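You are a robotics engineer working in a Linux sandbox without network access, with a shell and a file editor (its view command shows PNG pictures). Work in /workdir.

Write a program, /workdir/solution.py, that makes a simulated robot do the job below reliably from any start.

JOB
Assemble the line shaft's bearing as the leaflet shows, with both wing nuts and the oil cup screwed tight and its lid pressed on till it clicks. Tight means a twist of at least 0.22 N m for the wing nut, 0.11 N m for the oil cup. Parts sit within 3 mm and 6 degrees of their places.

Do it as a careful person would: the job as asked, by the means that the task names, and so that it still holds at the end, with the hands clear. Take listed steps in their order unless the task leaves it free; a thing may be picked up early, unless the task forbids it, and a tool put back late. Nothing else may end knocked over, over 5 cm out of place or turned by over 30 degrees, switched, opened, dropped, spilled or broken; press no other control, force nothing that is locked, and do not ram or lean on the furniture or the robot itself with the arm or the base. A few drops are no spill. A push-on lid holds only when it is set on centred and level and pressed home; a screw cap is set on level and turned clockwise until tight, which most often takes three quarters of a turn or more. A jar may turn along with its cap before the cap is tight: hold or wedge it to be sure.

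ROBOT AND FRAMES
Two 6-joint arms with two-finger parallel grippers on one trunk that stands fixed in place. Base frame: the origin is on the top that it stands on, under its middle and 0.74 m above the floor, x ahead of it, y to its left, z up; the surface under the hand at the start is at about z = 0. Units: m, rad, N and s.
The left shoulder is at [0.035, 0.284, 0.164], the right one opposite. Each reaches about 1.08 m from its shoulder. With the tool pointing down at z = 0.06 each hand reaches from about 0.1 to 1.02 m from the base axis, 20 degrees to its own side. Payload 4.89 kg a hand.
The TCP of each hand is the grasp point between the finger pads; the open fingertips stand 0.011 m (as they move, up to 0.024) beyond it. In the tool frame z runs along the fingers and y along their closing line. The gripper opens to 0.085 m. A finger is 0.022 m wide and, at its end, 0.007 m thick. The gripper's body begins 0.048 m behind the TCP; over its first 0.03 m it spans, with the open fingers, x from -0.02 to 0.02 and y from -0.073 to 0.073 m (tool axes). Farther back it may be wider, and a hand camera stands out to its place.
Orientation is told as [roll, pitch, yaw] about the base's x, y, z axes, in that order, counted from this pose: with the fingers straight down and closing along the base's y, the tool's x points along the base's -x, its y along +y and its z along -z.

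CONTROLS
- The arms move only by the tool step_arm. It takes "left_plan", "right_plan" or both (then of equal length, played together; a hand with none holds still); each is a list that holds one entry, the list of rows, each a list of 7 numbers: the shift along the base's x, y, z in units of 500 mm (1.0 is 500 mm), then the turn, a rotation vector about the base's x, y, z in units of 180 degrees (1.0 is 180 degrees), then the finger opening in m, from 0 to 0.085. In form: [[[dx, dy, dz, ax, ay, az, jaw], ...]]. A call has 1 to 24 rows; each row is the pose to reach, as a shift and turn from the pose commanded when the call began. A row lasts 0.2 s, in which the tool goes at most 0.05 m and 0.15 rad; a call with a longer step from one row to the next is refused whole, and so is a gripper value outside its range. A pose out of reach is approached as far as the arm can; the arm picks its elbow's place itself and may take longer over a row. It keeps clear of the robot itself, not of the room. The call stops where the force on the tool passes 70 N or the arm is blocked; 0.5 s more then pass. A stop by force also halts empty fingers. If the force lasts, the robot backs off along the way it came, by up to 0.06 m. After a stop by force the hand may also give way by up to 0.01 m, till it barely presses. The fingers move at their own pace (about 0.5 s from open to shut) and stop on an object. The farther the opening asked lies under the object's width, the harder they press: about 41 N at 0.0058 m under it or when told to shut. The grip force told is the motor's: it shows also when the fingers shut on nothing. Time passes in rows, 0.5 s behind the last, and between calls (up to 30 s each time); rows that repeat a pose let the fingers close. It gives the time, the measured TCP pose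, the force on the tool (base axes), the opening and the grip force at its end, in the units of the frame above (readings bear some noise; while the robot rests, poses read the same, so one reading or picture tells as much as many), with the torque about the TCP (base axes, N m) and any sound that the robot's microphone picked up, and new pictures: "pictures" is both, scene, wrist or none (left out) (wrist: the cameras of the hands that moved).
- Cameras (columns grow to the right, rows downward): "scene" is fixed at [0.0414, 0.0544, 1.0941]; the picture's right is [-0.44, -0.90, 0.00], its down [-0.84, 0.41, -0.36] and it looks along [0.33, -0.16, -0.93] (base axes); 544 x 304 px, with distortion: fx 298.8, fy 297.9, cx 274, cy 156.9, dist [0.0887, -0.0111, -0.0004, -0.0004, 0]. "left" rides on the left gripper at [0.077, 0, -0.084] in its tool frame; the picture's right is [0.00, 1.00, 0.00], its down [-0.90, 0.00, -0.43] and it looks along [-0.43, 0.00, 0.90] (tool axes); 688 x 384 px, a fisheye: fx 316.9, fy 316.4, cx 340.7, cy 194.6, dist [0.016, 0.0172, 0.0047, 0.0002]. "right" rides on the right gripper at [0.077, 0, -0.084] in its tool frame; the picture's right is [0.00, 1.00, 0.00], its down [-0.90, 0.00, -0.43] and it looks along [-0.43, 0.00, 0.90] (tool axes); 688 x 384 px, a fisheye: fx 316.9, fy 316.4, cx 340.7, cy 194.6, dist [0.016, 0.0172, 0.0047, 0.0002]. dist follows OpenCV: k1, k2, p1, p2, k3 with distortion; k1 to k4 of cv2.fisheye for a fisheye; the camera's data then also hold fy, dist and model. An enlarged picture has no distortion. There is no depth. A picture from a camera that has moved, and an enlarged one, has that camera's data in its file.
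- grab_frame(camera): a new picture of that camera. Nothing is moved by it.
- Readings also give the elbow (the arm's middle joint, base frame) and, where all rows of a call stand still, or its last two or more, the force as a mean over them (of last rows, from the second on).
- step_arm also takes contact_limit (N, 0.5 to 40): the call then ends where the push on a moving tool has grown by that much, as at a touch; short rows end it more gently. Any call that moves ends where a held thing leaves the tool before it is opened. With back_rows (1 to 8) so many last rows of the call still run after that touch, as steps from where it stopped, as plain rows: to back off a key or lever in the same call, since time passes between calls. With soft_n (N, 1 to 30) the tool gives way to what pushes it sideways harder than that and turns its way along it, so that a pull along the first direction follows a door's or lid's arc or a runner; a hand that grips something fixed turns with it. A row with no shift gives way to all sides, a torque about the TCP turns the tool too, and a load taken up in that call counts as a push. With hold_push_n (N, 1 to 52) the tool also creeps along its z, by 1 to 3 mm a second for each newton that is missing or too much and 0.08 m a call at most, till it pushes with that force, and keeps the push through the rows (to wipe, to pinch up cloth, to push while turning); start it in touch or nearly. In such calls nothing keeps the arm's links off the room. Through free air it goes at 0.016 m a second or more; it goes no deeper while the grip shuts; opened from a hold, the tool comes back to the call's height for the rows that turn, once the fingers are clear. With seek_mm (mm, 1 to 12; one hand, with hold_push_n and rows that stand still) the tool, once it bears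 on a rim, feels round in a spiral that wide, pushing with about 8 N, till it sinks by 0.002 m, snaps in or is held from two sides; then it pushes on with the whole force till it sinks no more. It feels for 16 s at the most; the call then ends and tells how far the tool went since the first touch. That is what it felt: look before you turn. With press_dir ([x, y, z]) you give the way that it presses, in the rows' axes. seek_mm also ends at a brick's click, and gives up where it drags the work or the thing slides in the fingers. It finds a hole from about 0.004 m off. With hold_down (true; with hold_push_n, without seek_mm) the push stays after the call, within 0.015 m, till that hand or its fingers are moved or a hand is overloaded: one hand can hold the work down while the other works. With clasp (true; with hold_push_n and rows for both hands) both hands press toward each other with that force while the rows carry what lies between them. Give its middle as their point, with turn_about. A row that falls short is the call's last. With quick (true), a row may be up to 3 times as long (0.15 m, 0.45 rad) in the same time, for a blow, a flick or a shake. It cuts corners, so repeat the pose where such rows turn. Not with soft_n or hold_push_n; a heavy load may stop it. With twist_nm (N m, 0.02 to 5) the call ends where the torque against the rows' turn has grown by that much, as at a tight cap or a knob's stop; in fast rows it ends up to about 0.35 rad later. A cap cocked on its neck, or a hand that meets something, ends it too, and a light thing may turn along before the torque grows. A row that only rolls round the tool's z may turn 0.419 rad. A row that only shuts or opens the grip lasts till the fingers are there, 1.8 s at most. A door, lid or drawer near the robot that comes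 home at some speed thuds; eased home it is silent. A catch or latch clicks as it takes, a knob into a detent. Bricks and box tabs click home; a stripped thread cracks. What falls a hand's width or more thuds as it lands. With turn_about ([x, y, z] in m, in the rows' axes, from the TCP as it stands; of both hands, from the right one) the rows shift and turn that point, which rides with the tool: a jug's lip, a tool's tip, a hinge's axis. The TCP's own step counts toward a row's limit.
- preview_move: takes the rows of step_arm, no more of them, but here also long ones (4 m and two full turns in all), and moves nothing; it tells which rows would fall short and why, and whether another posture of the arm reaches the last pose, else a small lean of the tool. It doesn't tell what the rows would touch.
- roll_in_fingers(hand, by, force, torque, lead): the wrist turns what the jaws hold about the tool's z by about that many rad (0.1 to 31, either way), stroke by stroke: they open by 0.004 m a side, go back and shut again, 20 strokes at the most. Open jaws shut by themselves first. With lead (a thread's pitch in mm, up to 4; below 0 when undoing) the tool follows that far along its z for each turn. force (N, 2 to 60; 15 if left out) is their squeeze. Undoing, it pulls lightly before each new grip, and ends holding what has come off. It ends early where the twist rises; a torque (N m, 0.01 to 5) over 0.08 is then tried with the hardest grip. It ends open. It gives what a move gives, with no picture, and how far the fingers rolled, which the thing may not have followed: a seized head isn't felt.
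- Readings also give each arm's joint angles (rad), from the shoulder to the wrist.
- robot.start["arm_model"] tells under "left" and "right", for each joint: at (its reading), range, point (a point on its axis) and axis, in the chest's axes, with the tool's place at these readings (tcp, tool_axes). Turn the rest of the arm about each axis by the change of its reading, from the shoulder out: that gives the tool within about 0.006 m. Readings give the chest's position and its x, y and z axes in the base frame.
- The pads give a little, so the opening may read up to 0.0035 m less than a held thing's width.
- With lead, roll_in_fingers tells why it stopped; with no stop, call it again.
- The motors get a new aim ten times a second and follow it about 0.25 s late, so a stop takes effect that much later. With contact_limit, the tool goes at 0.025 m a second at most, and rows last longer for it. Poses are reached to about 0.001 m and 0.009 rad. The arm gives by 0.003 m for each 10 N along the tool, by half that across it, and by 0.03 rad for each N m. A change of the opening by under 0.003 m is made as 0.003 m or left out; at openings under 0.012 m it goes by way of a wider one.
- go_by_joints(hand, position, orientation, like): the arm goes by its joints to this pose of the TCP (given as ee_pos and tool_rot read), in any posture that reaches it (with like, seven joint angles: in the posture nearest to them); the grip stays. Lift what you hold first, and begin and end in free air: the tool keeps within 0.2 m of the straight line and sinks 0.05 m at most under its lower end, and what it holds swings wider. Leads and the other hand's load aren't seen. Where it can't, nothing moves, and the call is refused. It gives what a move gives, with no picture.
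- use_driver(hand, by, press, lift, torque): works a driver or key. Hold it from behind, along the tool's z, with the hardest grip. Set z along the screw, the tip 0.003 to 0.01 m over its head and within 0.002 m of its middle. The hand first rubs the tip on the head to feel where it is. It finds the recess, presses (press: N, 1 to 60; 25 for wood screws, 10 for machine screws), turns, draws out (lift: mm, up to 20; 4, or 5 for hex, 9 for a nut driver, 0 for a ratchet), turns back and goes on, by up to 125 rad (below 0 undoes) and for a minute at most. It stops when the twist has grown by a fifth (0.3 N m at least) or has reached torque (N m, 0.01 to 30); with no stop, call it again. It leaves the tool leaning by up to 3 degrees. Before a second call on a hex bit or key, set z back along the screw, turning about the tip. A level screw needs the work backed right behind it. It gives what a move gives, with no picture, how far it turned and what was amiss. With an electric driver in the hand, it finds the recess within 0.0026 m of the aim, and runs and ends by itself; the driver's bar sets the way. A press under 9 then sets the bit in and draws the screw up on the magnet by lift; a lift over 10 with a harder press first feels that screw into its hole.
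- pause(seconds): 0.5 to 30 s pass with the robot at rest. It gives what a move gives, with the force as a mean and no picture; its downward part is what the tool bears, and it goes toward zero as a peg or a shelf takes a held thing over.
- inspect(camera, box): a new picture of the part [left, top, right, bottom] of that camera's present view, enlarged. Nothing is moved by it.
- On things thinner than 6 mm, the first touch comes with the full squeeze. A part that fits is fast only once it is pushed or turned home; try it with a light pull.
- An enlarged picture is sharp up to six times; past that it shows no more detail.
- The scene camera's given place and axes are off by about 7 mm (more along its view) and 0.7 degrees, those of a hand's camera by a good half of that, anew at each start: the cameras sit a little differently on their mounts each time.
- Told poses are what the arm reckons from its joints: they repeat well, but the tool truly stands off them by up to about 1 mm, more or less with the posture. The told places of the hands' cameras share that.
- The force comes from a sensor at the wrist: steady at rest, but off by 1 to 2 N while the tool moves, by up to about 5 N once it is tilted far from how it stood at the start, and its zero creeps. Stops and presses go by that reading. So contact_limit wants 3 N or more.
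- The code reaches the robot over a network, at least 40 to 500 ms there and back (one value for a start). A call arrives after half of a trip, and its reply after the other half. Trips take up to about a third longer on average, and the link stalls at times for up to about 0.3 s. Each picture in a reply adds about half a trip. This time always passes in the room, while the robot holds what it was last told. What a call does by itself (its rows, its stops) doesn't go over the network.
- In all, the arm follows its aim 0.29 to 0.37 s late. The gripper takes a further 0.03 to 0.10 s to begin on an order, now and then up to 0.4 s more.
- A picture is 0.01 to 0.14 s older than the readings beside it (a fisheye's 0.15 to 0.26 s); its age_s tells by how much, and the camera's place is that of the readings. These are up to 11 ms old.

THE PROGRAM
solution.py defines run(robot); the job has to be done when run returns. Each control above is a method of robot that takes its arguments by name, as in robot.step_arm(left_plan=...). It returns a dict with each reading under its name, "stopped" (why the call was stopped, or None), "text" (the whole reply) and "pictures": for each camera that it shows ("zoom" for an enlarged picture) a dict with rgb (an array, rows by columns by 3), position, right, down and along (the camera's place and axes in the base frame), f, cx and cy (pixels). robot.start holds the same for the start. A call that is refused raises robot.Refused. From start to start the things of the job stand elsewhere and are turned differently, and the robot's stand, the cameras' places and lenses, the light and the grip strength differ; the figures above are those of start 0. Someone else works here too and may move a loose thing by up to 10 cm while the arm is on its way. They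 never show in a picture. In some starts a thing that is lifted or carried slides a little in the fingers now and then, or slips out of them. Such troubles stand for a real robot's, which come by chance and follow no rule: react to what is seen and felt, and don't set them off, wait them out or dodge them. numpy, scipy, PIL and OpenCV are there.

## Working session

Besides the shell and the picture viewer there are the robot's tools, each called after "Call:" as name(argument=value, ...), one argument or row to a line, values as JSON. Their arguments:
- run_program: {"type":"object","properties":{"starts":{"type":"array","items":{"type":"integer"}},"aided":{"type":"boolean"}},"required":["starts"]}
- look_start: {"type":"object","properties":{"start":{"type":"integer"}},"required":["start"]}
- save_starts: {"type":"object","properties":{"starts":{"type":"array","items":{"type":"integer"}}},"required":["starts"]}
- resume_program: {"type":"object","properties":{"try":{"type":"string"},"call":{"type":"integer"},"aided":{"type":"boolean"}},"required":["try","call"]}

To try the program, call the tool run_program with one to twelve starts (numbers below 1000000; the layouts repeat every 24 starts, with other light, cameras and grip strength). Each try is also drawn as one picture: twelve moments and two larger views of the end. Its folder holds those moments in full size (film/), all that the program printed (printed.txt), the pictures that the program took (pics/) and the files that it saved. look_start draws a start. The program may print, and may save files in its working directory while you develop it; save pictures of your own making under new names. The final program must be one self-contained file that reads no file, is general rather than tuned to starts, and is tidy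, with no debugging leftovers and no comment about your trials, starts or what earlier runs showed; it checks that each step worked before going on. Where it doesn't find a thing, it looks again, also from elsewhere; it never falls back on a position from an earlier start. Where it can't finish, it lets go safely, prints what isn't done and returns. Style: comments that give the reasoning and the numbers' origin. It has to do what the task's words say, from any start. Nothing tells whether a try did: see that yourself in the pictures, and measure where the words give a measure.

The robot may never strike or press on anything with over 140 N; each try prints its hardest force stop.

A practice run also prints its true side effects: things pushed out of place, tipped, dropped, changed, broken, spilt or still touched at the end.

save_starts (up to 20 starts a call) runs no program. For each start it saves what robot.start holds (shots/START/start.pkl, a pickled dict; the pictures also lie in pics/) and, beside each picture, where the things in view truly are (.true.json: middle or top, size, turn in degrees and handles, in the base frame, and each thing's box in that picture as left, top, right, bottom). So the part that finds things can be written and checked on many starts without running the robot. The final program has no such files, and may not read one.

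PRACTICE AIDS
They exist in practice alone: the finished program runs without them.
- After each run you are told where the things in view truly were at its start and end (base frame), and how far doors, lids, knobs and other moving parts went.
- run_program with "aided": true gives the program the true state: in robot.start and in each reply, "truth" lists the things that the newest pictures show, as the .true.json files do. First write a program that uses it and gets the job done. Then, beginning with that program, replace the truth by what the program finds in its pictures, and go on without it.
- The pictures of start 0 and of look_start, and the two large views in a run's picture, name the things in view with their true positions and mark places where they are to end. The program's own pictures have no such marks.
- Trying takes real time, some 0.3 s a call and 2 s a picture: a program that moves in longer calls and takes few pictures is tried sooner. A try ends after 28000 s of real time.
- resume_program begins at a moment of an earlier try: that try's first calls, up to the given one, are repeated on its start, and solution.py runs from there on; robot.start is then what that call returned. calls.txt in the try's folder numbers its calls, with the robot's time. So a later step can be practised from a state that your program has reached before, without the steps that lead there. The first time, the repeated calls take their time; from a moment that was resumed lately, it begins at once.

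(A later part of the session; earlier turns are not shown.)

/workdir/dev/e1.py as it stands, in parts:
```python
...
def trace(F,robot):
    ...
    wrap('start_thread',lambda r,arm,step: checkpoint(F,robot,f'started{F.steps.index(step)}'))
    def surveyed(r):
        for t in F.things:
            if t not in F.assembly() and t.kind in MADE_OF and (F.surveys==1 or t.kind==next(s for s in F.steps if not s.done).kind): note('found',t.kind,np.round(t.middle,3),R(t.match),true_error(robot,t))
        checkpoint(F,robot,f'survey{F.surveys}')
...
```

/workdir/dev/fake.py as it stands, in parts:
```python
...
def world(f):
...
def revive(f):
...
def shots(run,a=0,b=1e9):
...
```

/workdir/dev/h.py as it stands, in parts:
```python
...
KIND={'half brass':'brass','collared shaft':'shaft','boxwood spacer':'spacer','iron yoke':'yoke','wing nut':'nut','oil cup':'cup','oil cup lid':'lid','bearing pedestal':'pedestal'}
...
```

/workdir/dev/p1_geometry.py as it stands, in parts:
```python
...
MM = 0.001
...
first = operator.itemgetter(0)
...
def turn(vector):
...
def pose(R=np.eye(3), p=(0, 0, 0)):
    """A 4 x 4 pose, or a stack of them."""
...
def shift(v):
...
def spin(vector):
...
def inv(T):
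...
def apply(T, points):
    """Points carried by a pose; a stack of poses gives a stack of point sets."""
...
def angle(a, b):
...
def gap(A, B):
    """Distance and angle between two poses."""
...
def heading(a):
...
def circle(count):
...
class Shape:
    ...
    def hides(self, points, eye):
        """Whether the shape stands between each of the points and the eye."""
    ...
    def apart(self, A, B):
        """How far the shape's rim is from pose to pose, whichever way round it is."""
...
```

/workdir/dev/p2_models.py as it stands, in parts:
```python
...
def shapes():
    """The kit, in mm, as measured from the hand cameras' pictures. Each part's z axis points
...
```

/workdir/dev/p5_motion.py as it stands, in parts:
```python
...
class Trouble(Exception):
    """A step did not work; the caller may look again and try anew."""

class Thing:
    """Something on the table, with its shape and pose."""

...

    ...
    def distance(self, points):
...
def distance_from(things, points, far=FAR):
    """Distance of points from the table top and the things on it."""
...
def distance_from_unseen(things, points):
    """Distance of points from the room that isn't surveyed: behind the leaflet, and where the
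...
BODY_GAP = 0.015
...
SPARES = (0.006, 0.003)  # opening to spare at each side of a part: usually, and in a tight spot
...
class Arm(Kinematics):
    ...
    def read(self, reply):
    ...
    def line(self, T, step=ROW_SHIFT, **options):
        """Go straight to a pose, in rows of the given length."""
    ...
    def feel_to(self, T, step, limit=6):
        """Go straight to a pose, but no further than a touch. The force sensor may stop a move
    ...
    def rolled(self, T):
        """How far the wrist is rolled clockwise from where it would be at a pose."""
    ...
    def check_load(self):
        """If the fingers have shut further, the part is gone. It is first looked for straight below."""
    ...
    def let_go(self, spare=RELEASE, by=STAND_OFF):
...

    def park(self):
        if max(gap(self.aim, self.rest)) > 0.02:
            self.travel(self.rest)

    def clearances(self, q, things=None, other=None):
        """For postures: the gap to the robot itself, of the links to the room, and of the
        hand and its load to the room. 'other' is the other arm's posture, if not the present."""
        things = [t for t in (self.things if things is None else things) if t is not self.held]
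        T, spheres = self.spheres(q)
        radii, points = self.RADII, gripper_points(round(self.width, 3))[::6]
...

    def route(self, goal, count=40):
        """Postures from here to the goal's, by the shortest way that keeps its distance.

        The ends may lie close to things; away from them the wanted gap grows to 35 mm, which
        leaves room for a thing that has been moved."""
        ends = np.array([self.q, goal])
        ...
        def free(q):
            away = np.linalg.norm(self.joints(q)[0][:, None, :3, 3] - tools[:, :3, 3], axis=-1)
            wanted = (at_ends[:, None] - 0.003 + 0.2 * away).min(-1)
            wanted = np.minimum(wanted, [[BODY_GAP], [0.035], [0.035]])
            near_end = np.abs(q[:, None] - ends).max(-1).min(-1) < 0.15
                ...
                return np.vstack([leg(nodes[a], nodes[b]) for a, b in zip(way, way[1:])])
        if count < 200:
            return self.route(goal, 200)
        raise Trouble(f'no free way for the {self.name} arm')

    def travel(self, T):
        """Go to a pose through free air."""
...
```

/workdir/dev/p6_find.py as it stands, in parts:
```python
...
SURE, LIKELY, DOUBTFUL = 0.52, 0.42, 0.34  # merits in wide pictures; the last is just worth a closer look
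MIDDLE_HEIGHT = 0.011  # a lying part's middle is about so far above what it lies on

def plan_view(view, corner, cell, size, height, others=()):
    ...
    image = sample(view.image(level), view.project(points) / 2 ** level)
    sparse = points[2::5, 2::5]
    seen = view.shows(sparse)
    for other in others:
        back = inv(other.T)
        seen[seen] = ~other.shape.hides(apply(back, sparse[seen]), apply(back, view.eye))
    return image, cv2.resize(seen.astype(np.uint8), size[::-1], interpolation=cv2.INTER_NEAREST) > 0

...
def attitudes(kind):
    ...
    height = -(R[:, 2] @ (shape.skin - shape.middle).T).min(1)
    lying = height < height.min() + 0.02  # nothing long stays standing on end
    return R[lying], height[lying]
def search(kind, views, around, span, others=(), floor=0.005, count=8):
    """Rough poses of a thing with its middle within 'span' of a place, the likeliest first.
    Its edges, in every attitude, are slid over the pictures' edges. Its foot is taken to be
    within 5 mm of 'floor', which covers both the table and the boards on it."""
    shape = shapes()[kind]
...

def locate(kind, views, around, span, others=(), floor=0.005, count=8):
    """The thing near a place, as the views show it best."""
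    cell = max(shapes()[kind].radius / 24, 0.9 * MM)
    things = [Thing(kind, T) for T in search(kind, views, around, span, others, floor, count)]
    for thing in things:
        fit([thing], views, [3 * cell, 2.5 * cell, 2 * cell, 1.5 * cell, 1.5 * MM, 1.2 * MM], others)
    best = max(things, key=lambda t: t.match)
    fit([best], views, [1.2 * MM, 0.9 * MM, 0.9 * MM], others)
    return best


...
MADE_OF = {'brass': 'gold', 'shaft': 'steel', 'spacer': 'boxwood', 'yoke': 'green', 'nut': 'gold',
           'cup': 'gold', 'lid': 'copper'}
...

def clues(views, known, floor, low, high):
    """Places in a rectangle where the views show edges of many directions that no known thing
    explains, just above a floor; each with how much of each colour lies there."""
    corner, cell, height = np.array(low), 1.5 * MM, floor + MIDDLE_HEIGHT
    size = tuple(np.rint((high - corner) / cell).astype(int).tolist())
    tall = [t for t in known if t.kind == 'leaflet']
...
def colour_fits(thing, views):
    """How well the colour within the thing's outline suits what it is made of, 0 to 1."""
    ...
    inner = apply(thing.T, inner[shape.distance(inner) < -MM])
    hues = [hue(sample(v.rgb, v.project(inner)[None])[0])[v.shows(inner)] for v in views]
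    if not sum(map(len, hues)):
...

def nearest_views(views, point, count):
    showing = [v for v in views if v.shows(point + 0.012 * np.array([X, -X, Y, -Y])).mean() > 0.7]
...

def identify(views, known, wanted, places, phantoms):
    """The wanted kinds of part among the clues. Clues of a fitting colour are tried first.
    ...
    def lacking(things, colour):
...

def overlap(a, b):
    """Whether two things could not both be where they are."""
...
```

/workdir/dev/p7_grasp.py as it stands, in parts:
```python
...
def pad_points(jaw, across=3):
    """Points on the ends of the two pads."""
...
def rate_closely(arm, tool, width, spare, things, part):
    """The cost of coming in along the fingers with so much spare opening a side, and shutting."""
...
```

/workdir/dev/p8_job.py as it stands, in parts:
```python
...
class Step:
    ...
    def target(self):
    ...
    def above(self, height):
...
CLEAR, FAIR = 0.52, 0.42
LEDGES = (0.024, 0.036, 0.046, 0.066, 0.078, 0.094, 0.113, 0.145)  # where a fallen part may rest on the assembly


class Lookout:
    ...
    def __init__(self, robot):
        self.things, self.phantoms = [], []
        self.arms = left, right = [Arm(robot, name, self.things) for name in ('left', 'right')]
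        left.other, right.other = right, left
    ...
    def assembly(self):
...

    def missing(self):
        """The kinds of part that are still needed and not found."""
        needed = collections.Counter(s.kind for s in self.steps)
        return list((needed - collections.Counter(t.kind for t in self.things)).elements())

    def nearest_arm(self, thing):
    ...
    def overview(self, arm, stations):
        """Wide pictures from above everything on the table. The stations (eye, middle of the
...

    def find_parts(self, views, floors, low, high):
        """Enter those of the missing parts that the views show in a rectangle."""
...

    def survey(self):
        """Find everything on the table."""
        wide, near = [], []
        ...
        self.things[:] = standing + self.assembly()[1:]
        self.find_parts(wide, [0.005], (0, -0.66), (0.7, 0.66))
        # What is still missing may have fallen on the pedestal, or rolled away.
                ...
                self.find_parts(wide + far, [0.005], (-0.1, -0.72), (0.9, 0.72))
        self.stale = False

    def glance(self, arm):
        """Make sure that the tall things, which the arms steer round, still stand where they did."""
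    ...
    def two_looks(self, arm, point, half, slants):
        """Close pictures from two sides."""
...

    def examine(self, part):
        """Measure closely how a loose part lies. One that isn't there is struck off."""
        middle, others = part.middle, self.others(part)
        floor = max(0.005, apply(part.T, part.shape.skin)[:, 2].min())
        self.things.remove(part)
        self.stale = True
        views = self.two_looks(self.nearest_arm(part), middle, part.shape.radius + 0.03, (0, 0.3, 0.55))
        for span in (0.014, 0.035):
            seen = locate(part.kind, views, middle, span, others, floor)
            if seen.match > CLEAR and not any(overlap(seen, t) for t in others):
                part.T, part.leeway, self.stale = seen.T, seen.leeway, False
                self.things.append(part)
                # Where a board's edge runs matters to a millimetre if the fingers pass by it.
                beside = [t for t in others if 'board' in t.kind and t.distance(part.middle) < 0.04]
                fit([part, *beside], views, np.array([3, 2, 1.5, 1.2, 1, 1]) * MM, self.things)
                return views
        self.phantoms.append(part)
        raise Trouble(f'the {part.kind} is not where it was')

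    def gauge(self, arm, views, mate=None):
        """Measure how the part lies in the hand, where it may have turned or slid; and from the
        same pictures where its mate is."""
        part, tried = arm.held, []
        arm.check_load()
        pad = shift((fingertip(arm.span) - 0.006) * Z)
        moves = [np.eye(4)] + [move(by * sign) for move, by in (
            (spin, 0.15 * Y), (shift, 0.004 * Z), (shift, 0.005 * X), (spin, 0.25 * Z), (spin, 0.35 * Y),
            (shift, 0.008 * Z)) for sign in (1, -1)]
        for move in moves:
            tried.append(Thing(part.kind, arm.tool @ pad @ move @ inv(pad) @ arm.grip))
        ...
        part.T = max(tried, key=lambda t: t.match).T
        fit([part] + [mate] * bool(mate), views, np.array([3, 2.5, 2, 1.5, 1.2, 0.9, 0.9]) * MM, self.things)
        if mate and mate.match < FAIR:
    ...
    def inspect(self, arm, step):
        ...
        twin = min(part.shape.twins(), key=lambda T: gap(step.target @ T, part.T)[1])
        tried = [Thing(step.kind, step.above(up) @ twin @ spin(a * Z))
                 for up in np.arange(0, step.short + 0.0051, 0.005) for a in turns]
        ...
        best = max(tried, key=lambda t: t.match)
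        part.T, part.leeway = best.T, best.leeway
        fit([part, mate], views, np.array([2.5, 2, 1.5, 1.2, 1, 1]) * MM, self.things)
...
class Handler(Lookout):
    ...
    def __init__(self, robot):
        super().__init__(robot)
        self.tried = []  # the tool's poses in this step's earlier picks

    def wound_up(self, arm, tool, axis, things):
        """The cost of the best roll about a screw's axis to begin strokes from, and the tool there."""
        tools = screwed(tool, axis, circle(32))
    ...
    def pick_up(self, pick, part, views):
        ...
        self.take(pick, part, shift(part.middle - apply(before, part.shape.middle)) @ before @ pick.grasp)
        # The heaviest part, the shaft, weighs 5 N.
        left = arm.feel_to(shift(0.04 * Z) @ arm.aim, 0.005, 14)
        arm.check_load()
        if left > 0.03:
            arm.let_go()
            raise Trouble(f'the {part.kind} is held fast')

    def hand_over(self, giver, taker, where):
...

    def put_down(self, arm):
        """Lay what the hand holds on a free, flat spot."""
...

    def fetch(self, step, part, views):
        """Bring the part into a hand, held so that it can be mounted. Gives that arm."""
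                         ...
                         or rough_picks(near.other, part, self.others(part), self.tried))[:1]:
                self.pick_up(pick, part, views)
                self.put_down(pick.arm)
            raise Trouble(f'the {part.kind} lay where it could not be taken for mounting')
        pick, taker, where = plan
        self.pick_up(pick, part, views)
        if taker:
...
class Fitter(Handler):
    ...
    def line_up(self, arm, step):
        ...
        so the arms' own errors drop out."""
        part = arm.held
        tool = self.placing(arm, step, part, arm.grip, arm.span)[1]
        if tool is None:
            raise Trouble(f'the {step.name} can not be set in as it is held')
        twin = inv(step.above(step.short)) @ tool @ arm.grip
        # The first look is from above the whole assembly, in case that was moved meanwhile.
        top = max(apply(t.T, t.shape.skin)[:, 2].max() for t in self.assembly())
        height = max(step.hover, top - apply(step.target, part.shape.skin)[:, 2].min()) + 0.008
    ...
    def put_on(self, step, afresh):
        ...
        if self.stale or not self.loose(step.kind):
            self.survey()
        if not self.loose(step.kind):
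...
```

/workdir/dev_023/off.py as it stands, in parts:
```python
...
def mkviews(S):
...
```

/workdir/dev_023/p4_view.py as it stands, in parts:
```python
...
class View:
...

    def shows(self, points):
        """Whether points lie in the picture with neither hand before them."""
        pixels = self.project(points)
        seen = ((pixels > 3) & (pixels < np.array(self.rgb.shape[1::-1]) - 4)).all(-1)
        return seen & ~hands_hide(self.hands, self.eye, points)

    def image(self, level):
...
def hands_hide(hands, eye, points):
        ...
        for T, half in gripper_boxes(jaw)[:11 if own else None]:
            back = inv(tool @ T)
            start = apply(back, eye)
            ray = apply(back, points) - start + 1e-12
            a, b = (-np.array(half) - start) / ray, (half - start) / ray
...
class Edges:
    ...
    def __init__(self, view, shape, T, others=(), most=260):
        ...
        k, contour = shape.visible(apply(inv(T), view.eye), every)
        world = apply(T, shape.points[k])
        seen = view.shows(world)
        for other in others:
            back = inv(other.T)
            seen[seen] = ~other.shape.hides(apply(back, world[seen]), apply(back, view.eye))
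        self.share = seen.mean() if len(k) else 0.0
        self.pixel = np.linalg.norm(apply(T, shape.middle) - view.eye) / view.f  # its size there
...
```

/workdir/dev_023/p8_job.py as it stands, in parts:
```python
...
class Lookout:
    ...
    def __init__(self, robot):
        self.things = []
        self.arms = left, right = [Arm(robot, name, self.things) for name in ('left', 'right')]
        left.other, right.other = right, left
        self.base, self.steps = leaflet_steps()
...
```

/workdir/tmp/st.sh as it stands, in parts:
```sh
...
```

```bash
cd /workdir && cp -r dev dev_bak_025 && python - <<'E'
import re
def sub(f,a,b,n=1):
    s=open(f).read(); assert s.count(a)>=1,(f,a); assert n!=1 or s.count(a)==1,(f,a,s.count(a)); open(f,'w').write(s.replace(a,b))
p5='dev/p5_motion.py'
sub(p5,'''class Thing:
    """Something on the table''','''class NoWay(Trouble):
    """No way to a pose keeps its distance from everything."""


class Thing:
    """Something on the table''')
sub(p5,'''    def park(self):
        if max(gap(self.aim, self.rest)) > 0.02:
            self.travel(self.rest)
''','''    def park(self):
        """Go to rest; after the other arm, if that one is in the way."""
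        if max(gap(self.aim, self.rest)) > 0.02:
            try:
                self.travel(self.rest)
            except NoWay:
                self.other.travel(self.other.rest)
                self.travel(self.rest)
''')
sub(p5,'''    def route(self, goal, count=40):
        """Postures from here to the goal's, by the shortest way that keeps its distance.

        The ends may lie close to things; away from them the wanted gap grows to 35 mm, which
        leaves room for a thing that has been moved."""''','''    def route(self, goal):
        """Postures from here to the goal's: sought among few waypoints, then among many, and
        at last with half the usual gaps."""
        for count, caution in ((40, 1.0), (200, 1.0), (300, 0.5)):
            way = self.shortest_way(goal, count, caution)
            if way is not None:
                return way
        raise NoWay(f'no free way for the {self.name} arm')

    def shortest_way(self, goal, count, caution):
        """The shortest way over so many waypoints that keeps its distance, or None.

        The ends may lie close to things; away from them the wanted gap grows to 35 mm, which
        leaves room for a thing that has been moved."""''')
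sub(p5,'''            wanted = (at_ends[:, None] - 0.003 + 0.2 * away).min(-1)
            wanted = np.minimum(wanted, [[BODY_GAP], [0.035], [0.035]])''','''            wanted = (at_ends[:, None] - 0.003 + 0.2 * caution ** 2 * away).min(-1)
            wanted = np.minimum(wanted, caution * np.array([[BODY_GAP], [0.035], [0.035]]))''')
sub(p5,'''        if count < 200:
            return self.route(goal, 200)
        raise Trouble(f'no free way for the {self.name} arm')
''','''        return None
''')
p6='dev/p6_find.py'
sub(p6,"lying = height < height.min() + 0.02  # nothing long stays standing on end","lying = height < height.min() + 0.035  # a long part may lean on something, but not stand on end")
sub(p6,'''def locate(kind, views, around, span, others=(), floor=0.005, count=8):
    """The thing near a place, as the views show it best."""
    cell = max(shapes()[kind].radius / 24, 0.9 * MM)
    things = [Thing(kind, T) for T in search(kind, views, around, span, others, floor, count)]
    for thing in things:
        fit([thing], views, [3 * cell, 2.5 * cell, 2 * cell, 1.5 * cell, 1.5 * MM, 1.2 * MM], others)
    best = max(things, key=lambda t: t.match)
    fit([best], views, [1.2 * MM, 0.9 * MM, 0.9 * MM], others)
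    return best
''','''def best_fit(kind, poses, views, reaches, others, enough=1.0):
    """The best of the fits that begin at these poses, or the first that matches well enough."""
    tried = []
    for T in poses:
        tried.append(Thing(kind, T))
        fit(tried[-1:], views, reaches, others)
        if tried[-1].match > enough:
            break
    return max(tried, key=lambda t: t.match)


def nudged(T, centre, moves):
    """A pose, and the same after each of the moves (spin or shift, vector) either way, made
    in the frame 'centre'."""
    return [T] + [centre @ move(sign * by) @ inv(centre) @ T for move, by in moves for sign in (1, -1)]


def locate(kind, views, around, span, others=(), floor=0.005, count=8):
    """The thing near a place, as the views show it best."""
    cell = max(shapes()[kind].radius / 24, 0.9 * MM)
    best = best_fit(kind, search(kind, views, around, span, others, floor, count), views,
                    [3 * cell, 2.5 * cell, 2 * cell, 1.5 * cell, 1.5 * MM, 1.2 * MM], others)
    fit([best], views, [1.2 * MM, 0.9 * MM, 0.9 * MM], others)
    return best
''')
s=open(p6).read()
a=s.index('def identify('); b=s.index('def overlap(')
s=s[:a]+'''def lacking(wanted, things):
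    return list((collections.Counter(wanted) - collections.Counter(t.kind for t in things)).elements())


def choose(found, wanted, known):
    """The finds that make up the wanted parts best. A large one counts for more, as a small
    one may be just a piece of it."""
    chosen = []
    for thing in sorted(found, key=lambda t: (0.3 - t.merit) * t.shape.radius ** 0.5):
        if thing.kind in lacking(wanted, chosen) and not any(overlap(thing, t) for t in chosen + known):
            chosen.append(thing)
    return chosen


def identify(views, known, wanted, places, found, doubt):
    """Add to 'found' what may be a wanted part among the clues, those of a fitting colour first.
    'doubt' tells how often a place has been tried in vain."""
    tries = sorted(((amounts[colour], colour, tuple(place)) for place, amounts in places
                    for colour in {MADE_OF[kind] for kind in wanted}), reverse=True)
    chosen, tried = choose(found, wanted, known), collections.Counter()
    for _, colour, place in tries:
        place, near = np.array(place), nearest_views(views, place, 3)
        kinds = [kind for kind in wanted if MADE_OF[kind] == colour]
        sure, likely = ([t for t in chosen if t.merit > least] for least in (SURE, LIKELY))
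        # The poorer a part's finds are so far, the more clues are tried.
        patience = 30 if lacking(kinds, likely) else 10 if lacking(kinds, sure) else 0
        if len(near) < 2 or tried[colour] >= patience or any(
                t.distance(place + np.outer([-0.008, 0, 0.008], Z)).min() < 0.007 for t in sure):
            continue
        tried[colour] += 1
        for kind in dict.fromkeys(kinds):
            thing = locate(kind, near, place, 0.005 + 0.65 * shapes()[kind].radius, known,
                           place[2] - MIDDLE_HEIGHT, 4)
            merit = thing.match * colour_fits(thing, near) ** 0.5
            if merit > DOUBTFUL and rests(thing, known):
                thing.merit = merit - 0.08 * doubt(thing.middle)
                found.append(thing)
                chosen = choose(found, wanted, known)


def rests(thing, known):
    """Whether a part lies on the table or on a known thing, neither floating nor sunk in."""
    return (-0.006 < distance_from(known, apply(thing.T, thing.shape.skin)).min() < 0.01
            and distance_from_unseen(known, thing.middle) > 0)


'''+s[b:]
open(p6,'w').write(s)

p8='dev/p8_job.py'
sub(p8,"        self.things, self.phantoms = [], []\n","        self.things = []\n        self.sought = []  # where the present step's part has been looked for closely\n")
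sub(p8,'''    def missing(self):
        """The kinds of part that are still needed and not found."""
        needed = collections.Counter(s.kind for s in self.steps)
        return list((needed - collections.Counter(t.kind for t in self.things)).elements())
''','''    def doubt(self, place):
        return sum(np.linalg.norm(place - tried) < 0.02 for tried in self.sought)
''')
s=open(p8).read()
a=s.index('    def find_parts('); b=s.index('    def survey(')
s=s[:a]+'''    def find_parts(self, kind, wide, near):
        """Enter the loose parts: from the table, then from the assembly, then from further off,
        till there is little doubt about one of this kind."""
        wanted, found = lacking([s.kind for s in self.steps], self.things), []
        feet = [(arm.base[:2], 0.085) for arm in self.arms] + [((0, 0), 0.11)]

        def seek(views, floors, low, high):
            """Search a rectangle. Gives the merit of the best part of the kind so far."""
            places = [(place, amounts) for floor in floors
                      for place, amounts in clues(views, self.things, floor, low, high)
                      if -0.004 < distance_from(self.things, place[None])[0] < 0.022
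                      and distance_from_unseen(self.things, place) > 0
                      and all(np.linalg.norm(place[:2] - at) > radius for at, radius in feet)]
            identify(views, self.things, wanted, places, found, self.doubt)
            return max([t.merit for t in choose(found, wanted, self.things) if t.kind == kind], default=0)

        merit, middle = seek(wide, [0.005], (0, -0.66), (0.7, 0.66)), self.base.part.middle[:2]
        if merit < SURE:
            merit = seek(near, (0.005, *LEDGES), middle - 0.15, middle + 0.15)
        for arm in self.arms:
            if merit < LIKELY:
                far = self.overview(arm, [((0.5, 0.42), (0.62, 0.4), 0), ((0.6, 0.34), (0.62, 0.42), 1.0),
                                          ((0.32, 0.46), (0.12, 0.5), -1.57), ((0.3, 0.1), (0.08, 0.14), -2.4)])
                merit = seek(wide + far, [0.005], (0, -0.72), (0.75, 0.72))
        self.things += choose(found, wanted, self.things)

'''+s[b:]
a=s.index("        self.find_parts(wide, [0.005]"); b=s.index("        self.stale = False\n\n    def glance")
s=s[:a]+"        self.find_parts(kind, wide, near)\n"+s[b:]
s=s.replace('''    def survey(self):
        """Find everything on the table."""''','''    def survey(self, kind):
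        """Find everything on the table, and above all a part of this kind."""''').replace('self.survey()','self.survey(step.kind)')
a=s.index('    def examine('); b=s.index('    def gauge(')
s=s[:a]+'''    def examine(self, part):
        """Measure closely how a loose part lies. One that isn't there is struck off."""
        middle, others = part.middle, self.others(part)
        floor = max(0.005, apply(part.T, part.shape.skin)[:, 2].min())
        # One that has been found here again is seen from other sides, and judged more mildly.
        again = self.doubt(middle)
        self.sought.append(middle)
        self.things.remove(part)
        self.stale = True
        views = self.two_looks(self.nearest_arm(part), middle, part.shape.radius + 0.03,
                               (0.45, 0.7) if again % 2 else (0, 0.3, 0.55))
        for span in (0.014, 0.035):
            seen = locate(part.kind, views, middle, span, others, floor)
            # A fit may catch on a highlight or a shadow, so it is also begun from round about.
            poses = nudged(seen.T, shift(seen.middle), [(spin, 0.1 * v) for v in (Z, X, Y)]
                           + [(shift, 0.004 * v) for v in (X, Y)]) + [part.T]
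            seen = max(seen, best_fit(part.kind, poses, views, np.array([4, 3, 2, 1.5, 1.2, 0.9]) * MM, others, 0.7),
                       key=lambda t: t.match)
            if (seen.match > max(FAIR, CLEAR - 0.04 * again) and rests(seen, others)
                    and not any(overlap(seen, t) for t in others)):
                part.T, part.leeway, self.stale = seen.T, seen.leeway, False
                self.things.append(part)
                # Where a board's edge runs matters to a millimetre if the fingers pass by it.
                beside = [t for t in others if 'board' in t.kind and t.distance(part.middle) < 0.04]
                fit([part, *beside], views, np.array([3, 2, 1.5, 1.2, 1, 1]) * MM, self.things)
                return views
        raise Trouble(f'the {part.kind} is not where it was')

'''+s[b:]
a=s.index("        part, tried = arm.held, []\n"); b=s.index("        fit([part] + [mate] * bool(mate)")
s=s[:a]+'''        part = arm.held
        arm.check_load()
        poses = nudged(part.T, arm.tool @ shift((fingertip(arm.span) - 0.006) * Z), [
            (spin, 0.15 * Y), (shift, 0.004 * Z), (shift, 0.005 * X), (spin, 0.25 * Z), (spin, 0.35 * Y),
            (shift, 0.008 * Z)])
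        part.T = best_fit(part.kind, poses, views, np.array([4, 3, 2.5, 2, 1.5, 1.2]) * MM, self.others(part), 0.7).T
'''+s[b:]
a=s.index("        tried = [Thing(step.kind, step.above(up)"); b=s.index("        part.T, part.leeway = best.T, best.leeway")
s=s[:a]+'''        poses = [step.above(up) @ twin @ spin(a * Z) for up in np.arange(0, step.short + 0.0051, 0.005) for a in turns]
        best = best_fit(step.kind, poses, views, np.array([5, 4, 3, 2, 1.5, 1.2]) * MM, self.others(part))
'''+s[b:]
a=s.index('    def put_down('); b=s.index('    def fetch(')
s=s[:a]+'''    def free_spots(self, arm, part):
        """Places on the table or a board on the arm's side, those with most level room round them first."""
        spots = np.array(list(itertools.product(
            np.arange(0.18, 0.5, 0.02), -arm.side * np.arange(0, 0.45, 0.02), (0, 0.01))))
        radii = np.arange(0, part.shape.radius + 0.035, 0.005)
        rings = spots[:, None, None] + radii[:, None, None] * heading(circle(32)) + 0.006 * Z
        level = (np.abs(distance_from(self.others(part), rings) - 0.006) < 0.002).all(-1)
        room = np.cumprod(level, axis=1).mean(1)
        return spots[np.argsort(np.linalg.norm(spots - (0.33, -0.27 * arm.side, 0), axis=1) - 2 * room)]

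    def put_down(self, arm, tip=0.0):
        """Lay what the hand holds on a free, flat spot; tipped over by so much, if asked."""
        part, things = arm.held, self.others(arm.held)
        if distance_from(things, apply(part.T, part.shape.skin)).min() < 0.01:
            self.lift(arm)
        arm.other.park()
        attitudes = ([DOWN @ turn(tip * Y)] * bool(tip) + [arm.aim[:3, :3]] * bool(angle(arm.aim[:3, 2], -Z) < 1.0)
                     + [DOWN])
        for R, spot, yaw in itertools.product(attitudes, self.free_spots(arm, part)[:30],
                                              (0, 0.8, -0.8, 1.6, -1.6, 2.4, -2.4, 3.1)):
            tool = pose(turn(yaw * Z) @ R)
            low = apply(tool, np.vstack([apply(arm.grip, part.shape.skin), pad_points(arm.span)]))[:, 2].min()
            tool[:3, 3] = spot - np.r_[apply(tool @ arm.grip, part.shape.middle)[:2], low]
            if rate_closely(arm, shift(0.003 * Z) @ tool, arm.span, SPARES[0], things, None) < 0.5:
                arm.travel(shift(0.03 * Z) @ tool)
                arm.line(shift(-0.002 * Z) @ tool, 0.003, contact_limit=5)
                arm.let_go(SPARES[0])
                return
        raise Trouble(f'there is no free spot for the {part.kind}')

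'''+s[b:]
open(p8,'w').write(s)
sub(p8,'''        # The heaviest part, the shaft, weighs 5 N.
        left = arm.feel_to(shift(0.04 * Z) @ arm.aim, 0.005, 14)
        arm.check_load()
        if left > 0.03:
            arm.let_go()
            raise Trouble(f'the {part.kind} is held fast')
''','''        self.lift(arm)

    def lift(self, arm):
        """Raise the part straight up, clear of what is round it."""
        part = arm.held
        left = arm.feel_to(shift(0.04 * Z) @ arm.aim, 0.005, 14)  # the heaviest, the shaft, weighs 5 N
        arm.check_load()
        if left > 0.03:
            arm.let_go()
            raise Trouble(f'the {part.kind} is held fast')
''')
sub(p8,'''                self.pick_up(pick, part, views)
                self.put_down(pick.arm)
''','''                self.pick_up(pick, part, views)
                # If another place did not help, it is tipped over, either way in turn.
                self.put_down(pick.arm, (0, 0.9, -0.9)[self.moved % 3])
                self.moved += 1
''')
sub(p8,'''        self.tried = []  # the tool's poses in this step's earlier picks
''','''        self.tried = []  # the tool's poses in this step's earlier picks
        self.moved = 0  # how often its part has been laid elsewhere to get a grasp on it
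''')
sub(p8,'''        self.tried = []
        for _ in range(ATTEMPTS):
            try:
''','''        self.tried, self.sought, self.moved = [], [], 0
        for attempt in range(ATTEMPTS):
            self.stale |= attempt % 4 == 3  # after a few failures nothing counts as known
            try:
''')
sub('dev/e1.py',"    def surveyed(r):","    def surveyed(r,kind):")
sub('dev/e1.py',"np.round(t.middle,3),R(t.match),true_error","np.round(t.middle,3),R(t.merit),true_error")
E
cat > tmp/sv.py <<'E'
exec(open('dev/fake.py').read())
import re
def surveys(run):
    """(checkpoint name, call number) of each survey"""
    return [(m[1],int(m[2])) for m in re.finditer(r'checkpoint (survey\d+) at call (\d+)',open(f'runs/{run}/log.txt').read())]
def test(run,name,n,since):
    S=shots(run,since,n); F=revive(f'runs/{run}/cp_{name}.pkl'); 
    zoom=lambda z: z['f']>450
    # the 14 pictures of the survey: 4 wide, 3 near, 4 wide, 3 near
    hands=''.join(z['hand'][0] for z in S); k=hands.rfind('l'*7+'r'*7)
    if k<0: print(run,name,'no regular survey',hands); return
    V,arms=mkviews(S[k:]); 
    for h,a in zip(('left','right'),F.arms): arms[h].mount=a.mount
    wide,near,far=V[:4]+V[7:11],V[4:7]+V[11:14],V[14:]; t0=time.process_time()
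    F.things[:]=[t for t in F.things if t.kind not in MADE_OF]+F.assembly()[1:]
    used=[]
    F.overview=lambda arm,st: (used.append('far'),[v for v in far if v.arm.name==arm.name])[1]
    kind=next(s for s in F.steps if not s.done).kind
    F.find_parts(kind,wide,near)
    tr=[t for z in S[k:] for t in z['truth'] or []]
    def err(t): return min([np.linalg.norm(np.array(x['centre'])-t.middle) for x in tr if KIND.get(x['name'])==t.kind],default=9)
    new=[t for t in F.things if hasattr(t,'merit')]
    print(run,name,kind,f'{time.process_time()-t0:.0f}s',used,'lack',lacking([s.kind for s in F.steps],F.things),' '.join(f'{t.kind}:{t.merit:.2f}'+(f'/WRONG{np.round(t.middle,2)}' if err(t)>0.008 else '') for t in new),flush=True)
if __name__=='__main__':
  for arg in sys.argv[1:]:
    run,_,which=arg.partition(':'); L=surveys(run); since=0
    for i,(name,n) in enumerate(L):
        if not which or str(i+1) in which.split(','): test(run,name,n,since)
        since=n+1
E
for s in 102 111 105; do grep -c "checkpoint survey" runs/025_start$s/log.txt; tmp/st.sh 025_start$s 110 | grep "INJECT\|====" | tail -3;  grep "checkpoint survey" runs/025_start$s/log.txt | awk '{printf "%s@%s ",$3,$6}'; echo; done
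```

```text
15
788 INJECT drop nut [ 0.345 -0.035 0.119] in pedestal frame [0.06 0. 0.119]
992 ==== oil cup
1061 INJECT drop cup [ 0.286 -0.038 0.14 ] in pedestal frame [0.001 0. 0.14 ]
survey1@48, survey2@268, survey3@345, survey4@462, survey5@844, survey6@1147, survey7@1222, survey8@1292, survey9@1338, survey10@1418, survey11@1488, survey12@1569, survey13@1616, survey14@1692, survey15@1773, 
14
616 ==== second wing nut
807 ==== oil cup
854 INJECT drop cup [0.288 0.064 0.141] in pedestal frame [-0. -0.001 0.141]
survey1@48, survey2@426, survey3@908, survey4@960, survey5@1036, survey6@1110, survey7@1157, survey8@1220, survey9@1299, survey10@1346, survey11@1396, survey12@1477, survey13@1552, survey14@1629, 
13
410 ==== first spacer
450 ==== second spacer
541 INJECT drop spacer [0.359 0.06 0.12 ] in pedestal frame [0.064 0.014 0.12 ]
survey1@48, survey2@161, survey3@236, survey4@353, survey5@523, survey6@597, survey7@659, survey8@718, survey9@773, survey10@825, survey11@875, survey12@928, survey13@980, 
```

```bash
cd /workdir && (OMP_NUM_THREADS=1 timeout 570 python tmp/sv.py 025_start105:6,7,8 025_start96:1,3,4 > tmp/m1.txt 2>&1 &  OMP_NUM_THREADS=1 timeout 570 python tmp/sv.py 025_start102:6,7,8 025_start111:3,4,5 > tmp/m2.txt 2>&1; wait); cat tmp/m1.txt tmp/m2.txt
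```

```text
025_start105 survey6 spacer 49s [] lack [] yoke:0.63 lid:0.69 spacer:0.71 nut:0.53 cup:0.51 nut:0.49
025_start105 survey7 spacer 40s [] lack [] yoke:0.67 spacer:0.72 lid:0.67 cup:0.52 nut:0.50 nut:0.47
025_start105 survey8 spacer 46s [] lack [] yoke:0.65 spacer:0.72 lid:0.67 nut:0.54 nut:0.52 cup:0.49
025_start96 survey1 brass 74s [] lack [] yoke:0.72 lid:0.75 cup:0.62 nut:0.62 brass:0.54 spacer:0.70 nut:0.60 spacer:0.56 brass:0.42 shaft:0.37
025_start96 survey3 shaft 56s ['far', 'far'] lack [] yoke:0.74 lid:0.75 brass:0.55 nut:0.60 cup:0.59 nut:0.59 spacer:0.66 spacer:0.63 shaft:0.38
025_start96 survey4 shaft 29s [] lack [] yoke:0.74 lid:0.74 nut:0.61 cup:0.61 shaft:0.50 nut:0.60 spacer:0.68 brass:0.53 spacer:0.56
025_start102 survey6 cup 60s ['far', 'far'] lack ['cup'] lid:0.65
025_start102 survey7 cup 69s ['far', 'far'] lack ['cup'] lid:0.70
025_start102 survey8 cup 73s ['far', 'far'] lack ['cup'] lid:0.67
025_start111 survey3 cup 49s ['far', 'far'] lack ['cup'] lid:0.59
025_start111 survey4 cup 49s ['far', 'far'] lack ['cup'] lid:0.59
025_start111 survey5 cup 68s ['far', 'far'] lack ['cup'] lid:0.61
```

```bash
cd /workdir
cat > tmp/y.py <<'E'
exec(open('tmp/sv.py').read().split("if __name__")[0])
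ims=[]
for run,name,since,n in (('025_start102','survey6',1062,1147),('025_start111','survey3',855,908)):
    S=shots(run,since,n); F=revive(f'runs/{run}/cp_{name}.pkl')
    hands=''.join(z['hand'][0] for z in S); k=hands.rfind('l'*7+'r'*7); V,arms=mkviews(S[k:])
    for h,a in zip(('left','right'),F.arms): arms[h].mount=a.mount
    near=V[4:7]+V[11:14]; F.things[:]=[t for t in F.things if t.kind not in MADE_OF]+F.assembly()[1:]
    tr=[t for z in S[k:k+14] for t in z['truth'] if t['name']=='oil cup'][0]; c=np.array(tr['centre']); print(tr, F.steps[8].target[:3,3])
    mid=F.base.part.middle[:2]
    for floor in LEDGES:
        cl=clues(near,F.things,floor,mid-0.15,mid+0.15)
        print(floor,len(cl),[(np.round(p,3),round(float(a['gold']),4),round(float(distance_from(F.things,p[None])[0]),3)) for p,a in cl if np.linalg.norm((p-c)[:2])<0.025])
    nv=nearest_views(near,c,3)
    t=locate('cup',nv,c,0.02,F.things,0.113,4); print(t.match,colour_fits(t,nv),t.middle,rests(t,F.things),[o.kind for o in F.things if overlap(t,o)])
    ims+=[overlay(v,[t],330,others=F.things) for v in near]
sheet(ims,6)
E
python tmp/y.py
```

```text
{'name': 'oil cup', 'centre': [0.287, -0.037, 0.134], 'size': [0.03, 0.03, 0.038], 'yaw': -72.0, 'tilt': 0, 'foot_top_z': [0.115, 0.153]} [ 0.28638944 -0.03705295  0.1109499 ]
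0.024 3 []
0.036 4 []
0.046 4 []
0.066 9 []
0.078 8 []
0.094 11 []
0.113 10 []
0.145 10 [(array([ 0.289, -0.036,  0.156]), 0.0085, 0.04)]
0.739904140444331 0.9838935115029802 [ 0.2856339  -0.03730883  0.13575964] True []
{'name': 'oil cup', 'centre': [0.368, 0.066, 0.134], 'size': [0.03, 0.03, 0.038], 'yaw': 112.0, 'tilt': 0, 'foot_top_z': [0.115, 0.153]} [0.36748797 0.06573513 0.11100437]
0.024 4 []
0.036 5 []
0.046 8 []
0.066 10 []
0.078 7 []
0.094 8 []
0.113 7 []
0.145 5 [(array([0.373, 0.064, 0.156]), 0.0042, 0.04)]
0.7498727952560289 0.8600764321683246 [0.3679941  0.06571444 0.13453546] True []
```

View /workdir/tmp/v.png

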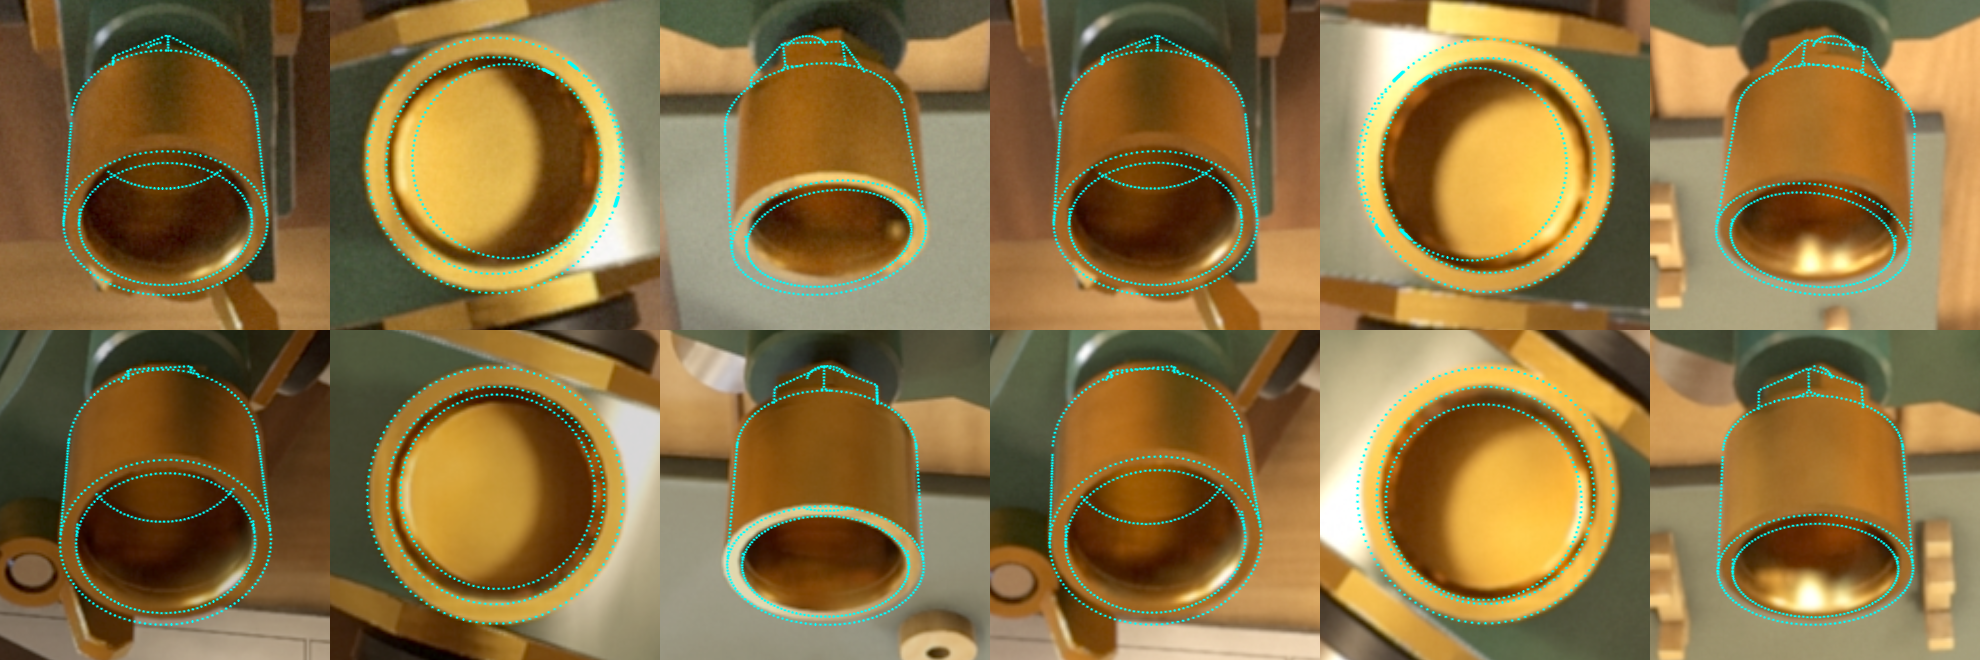

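```bash
cd /workdir && python - <<'E'
def sub(f,a,b,n=1):
    s=open(f).read(); assert s.count(a)>=1,(f,a); assert n!=1 or s.count(a)==1,(f,a,s.count(a)); open(f,'w').write(s.replace(a,b))
p6='dev/p6_find.py'; p8='dev/p8_job.py'
s=open(p6).read()
a=s.index('def nearest_views('); b=s.index('def lacking(')
s=s[:a]+'''def search_span(kind):
    """How far a part's middle may be from a clue that one of its ends gave."""
    return 0.005 + 0.65 * shapes()[kind].radius


def ledges(things, middle, spacing):
    """Places just above all the surfaces round a middle that a fallen part may rest on, so far apart."""
    x, y, z = np.meshgrid(*[np.arange(-0.15, 0.15, 0.004)] * 2, np.arange(0.16, -0.003, -0.002), indexing='ij')
    columns = np.stack([x + middle[0], y + middle[1], z], -1).reshape(-1, z.shape[-1], 3)
    tops = columns[np.arange(len(columns)), np.argmax(distance_from(things, columns, MM) < 0, 1)]
    near = distance_from([t for t in things if t.kind == 'pedestal'], tops * (1, 1, 0) + 0.1 * Z, 0.1) < 0.1
    tops, places = tops[near], []
    while len(tops):
        places.append(tops[np.argmax(tops[:, 2])])
        tops = tops[np.linalg.norm((tops - places[-1]) / (spacing, spacing, 0.007), axis=1) > 1]
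    return np.array(places) + MIDDLE_HEIGHT * Z


def candidate(kind, views, known, place, doubt):
    """What the best three views show of such a part at a place, with its merit: a list of one
    or none. 'doubt' tells how often a place has been tried in vain."""
    probes = place + 0.012 * np.array([X, -X, Y, -Y, Z])
    showing = [v for v in views if v.sees(probes, known).mean() > 0.5]
    near = sorted(showing, key=lambda v: np.linalg.norm(v.eye - place) ** 2 / (v.eye - place)[2])[:3]
    if len(near) < 2:
        return []
    thing = locate(kind, near, place, search_span(kind), known, place[2] - MIDDLE_HEIGHT, 4)
    merit = thing.match * colour_fits(thing, near) ** 0.5 * min(1.0, thing.shown) ** 0.5
    thing.merit = merit - 0.08 * doubt(thing.middle)
    return [thing] if merit > DOUBTFUL and rests(thing, known) else []


'''+s[b:]
a=s.index('def identify('); b=s.index('def rests(')
s=s[:a]+'''def identify(views, known, wanted, places, found, doubt):
    """Add to 'found' what may be a wanted part among the clues, those of a fitting colour first."""
    tries = sorted(((amounts[colour], colour, tuple(place)) for place, amounts in places
                    for colour in {MADE_OF[kind] for kind in wanted}), reverse=True)
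    chosen, tried = choose(found, wanted, known), collections.Counter()
    for _, colour, place in tries:
        place, kinds = np.array(place), [kind for kind in wanted if MADE_OF[kind] == colour]
        sure, likely = ([t for t in chosen if t.merit > least] for least in (SURE, LIKELY))
        # The poorer a part's finds are so far, the more clues are tried.
        patience = 30 if lacking(kinds, likely) else 10 if lacking(kinds, sure) else 0
        if tried[colour] < patience and all(
                t.distance(place + np.outer([-0.008, 0, 0.008], Z)).min() > 0.007 for t in sure):
            tried[colour] += 1
            for kind in dict.fromkeys(kinds):
                found += candidate(kind, views, known, place, doubt)
            chosen = choose(found, wanted, known)


'''+s[b:]
open(p6,'w').write(s)
sub(p6,'''    sparse = points[2::5, 2::5]
    seen = view.shows(sparse)
    for other in others:
        back = inv(other.T)
        seen[seen] = ~other.shape.hides(apply(back, sparse[seen]), apply(back, view.eye))
''','''    seen = view.sees(points[2::5, 2::5], others)
''')
sub(p6,'''def clues(views, known, floor, low, high):
    """Places in a rectangle where the views show edges of many directions that no known thing
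    explains, just above a floor; each with how much of each colour lies there."""
    corner, cell, height = np.array(low), 1.5 * MM, floor + MIDDLE_HEIGHT
''','''def clues(views, known, low, high):
    """Places in a rectangle where the views show edges of many directions that no known thing
    explains, just above the table and the boards; each with how much of each colour lies there."""
    corner, cell, height = np.array(low), 1.5 * MM, FLOOR + MIDDLE_HEIGHT
''')
sub(p6,"MIDDLE_HEIGHT = 0.011  #","FLOOR = 0.005  # halfway between the table's top and the boards'\nMIDDLE_HEIGHT = 0.011  #")
sub(p6,"floor=0.005,","floor=FLOOR,",2)
sub(p6,"    within 5 mm of 'floor', which covers both the table and the boards on it.","    within 5 mm of 'floor'.")
p4='dev/p4_view.py'
sub(p4,'''    def shows(self, points):
        """Whether points lie in the picture with neither hand before them."""
        pixels = self.project(points)
        seen = ((pixels > 3) & (pixels < np.array(self.rgb.shape[1::-1]) - 4)).all(-1)
        return seen & ~hands_hide(self.hands, self.eye, points)
''','''    def sees(self, points, others=()):
        """Whether points lie in the picture with neither a hand nor one of the things before them."""
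        pixels = self.project(points)
        seen = ((pixels > 3) & (pixels < np.array(self.rgb.shape[1::-1]) - 4)).all(-1)
        seen &= ~hands_hide(self.hands, self.eye, points)
        for other in others:
            into = inv(other.T)
            seen[seen] = ~other.shape.hides(apply(into, points[seen]), apply(into, self.eye))
        return seen
''')
sub(p4,'''        world = apply(T, shape.points[k])
        seen = view.shows(world)
        for other in others:
            back = inv(other.T)
            seen[seen] = ~other.shape.hides(apply(back, world[seen]), apply(back, view.eye))
''','''        seen = view.sees(apply(T, shape.points[k]), others)
''')
sub(p4,'''            back = inv(tool @ T)
            start = apply(back, eye)
            ray = apply(back, points) - start + 1e-12''','''            into = inv(tool @ T)
            start = apply(into, eye)
            ray = apply(into, points) - start + 1e-12''')
sub(p6,"[v.shows(inner)]","[v.sees(inner)]")
s=open(p8).read()
a=s.index('    def find_parts('); b=s.index('    def survey(')
s=s[:a]+'''    def find_parts(self, kind, wide, near):
        """Enter the loose parts. While there is doubt about one of this kind, it is also sought
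        on the assembly, where it may have fallen, and further off, where it may have rolled."""
        wanted, found = lacking([s.kind for s in self.steps], self.things), []
        feet = [(arm.base[:2], 0.085) for arm in self.arms] + [((0, 0), 0.11)]

        def search_table(views):
            places = [(place, amounts) for place, amounts in clues(views, self.things, (0, -0.68), (0.72, 0.68))
                      if distance_from_unseen(self.things, place) > 0
                      and all(np.linalg.norm(place[:2] - at) > radius for at, radius in feet)]
            identify(views, self.things, wanted, places, found, self.doubt)

        def merit():
            return max([t.merit for t in choose(found, wanted, self.things) if t.kind == kind], default=0)

        search_table(wide)
        if merit() < SURE:
            for place in ledges(self.things, self.base.part.middle, search_span(kind)):
                found += candidate(kind, near, self.things, place, self.doubt)
        for arm in self.arms:
            if merit() < LIKELY:
                search_table(wide + self.overview(arm, [
                    ((0.5, 0.42), (0.62, 0.4), 0), ((0.6, 0.34), (0.62, 0.42), 1.0),
                    ((0.32, 0.46), (0.12, 0.5), -1.57), ((0.3, 0.1), (0.08, 0.14), -2.4)]))
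        self.things += choose(found, wanted, self.things)

'''+s[b:]
open(p8,'w').write(s)
sub(p8,"LEDGES = (0.024, 0.036, 0.046, 0.066, 0.078, 0.094, 0.113, 0.145)  # where a fallen part may rest on the assembly\n","")
sub(p8,"floor = max(0.005, apply","floor = max(FLOOR, apply")
sub(p6,'''    near = distance_from([t for t in things if t.kind == 'pedestal'], tops * (1, 1, 0) + 0.1 * Z, 0.1) < 0.1
    tops, places = tops[near], []
''','''    tops, places = tops[pedestal.distance(tops * (1, 1, 0)) < 0.02], []
''')
sub(p6,'''def ledges(things, middle, spacing):
    """Places just above all the surfaces round a middle that a fallen part may rest on, so far apart."""
''','''def ledges(pedestal, things, spacing):
    """Places, so far apart, just above all that a part may rest on if it has fallen on the
    pedestal or against it."""
    middle = pedestal.middle
''')
sub(p6,"np.arange(-0.15, 0.15, 0.004)","np.arange(-0.16, 0.16, 0.004)")
sub(p8,"ledges(self.things, self.base.part.middle, search_span(kind))","ledges(self.base.part, self.things, search_span(kind))")
E
grep -n "shows(" dev/*.py | head
(OMP_NUM_THREADS=1 timeout 570 python tmp/sv.py 025_start105:6,7 025_start96:1,3 > tmp/m1.txt 2>&1 &  OMP_NUM_THREADS=1 timeout 570 python tmp/sv.py 025_start102:6,7 025_start111:3,4 > tmp/m2.txt 2>&1; wait); cat tmp/m1.txt tmp/m2.txt
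```

```text
025_start105 survey6 spacer 152s [] lack [] yoke:0.62 lid:0.70 spacer:0.71 nut:0.53 nut:0.49 cup:0.48
025_start105 survey7 spacer 160s [] lack [] yoke:0.67 spacer:0.73 lid:0.67 cup:0.52 nut:0.49 nut:0.47
025_start96 survey1 brass 51s [] lack [] yoke:0.72 lid:0.75 cup:0.62 nut:0.62 spacer:0.70 brass:0.54 nut:0.60 spacer:0.56 brass:0.43 shaft:0.39
025_start96 survey3 shaft 95s ['far', 'far'] lack [] yoke:0.74 lid:0.76 brass:0.55 nut:0.60 nut:0.59 spacer:0.66 cup:0.57 spacer:0.63 shaft:0.38
025_start102 survey6 cup 156s [] lack [] cup:0.71 lid:0.66
025_start102 survey7 cup 157s [] lack [] cup:0.70 lid:0.71
025_start111 survey3 cup 137s [] lack [] cup:0.68 lid:0.59
```

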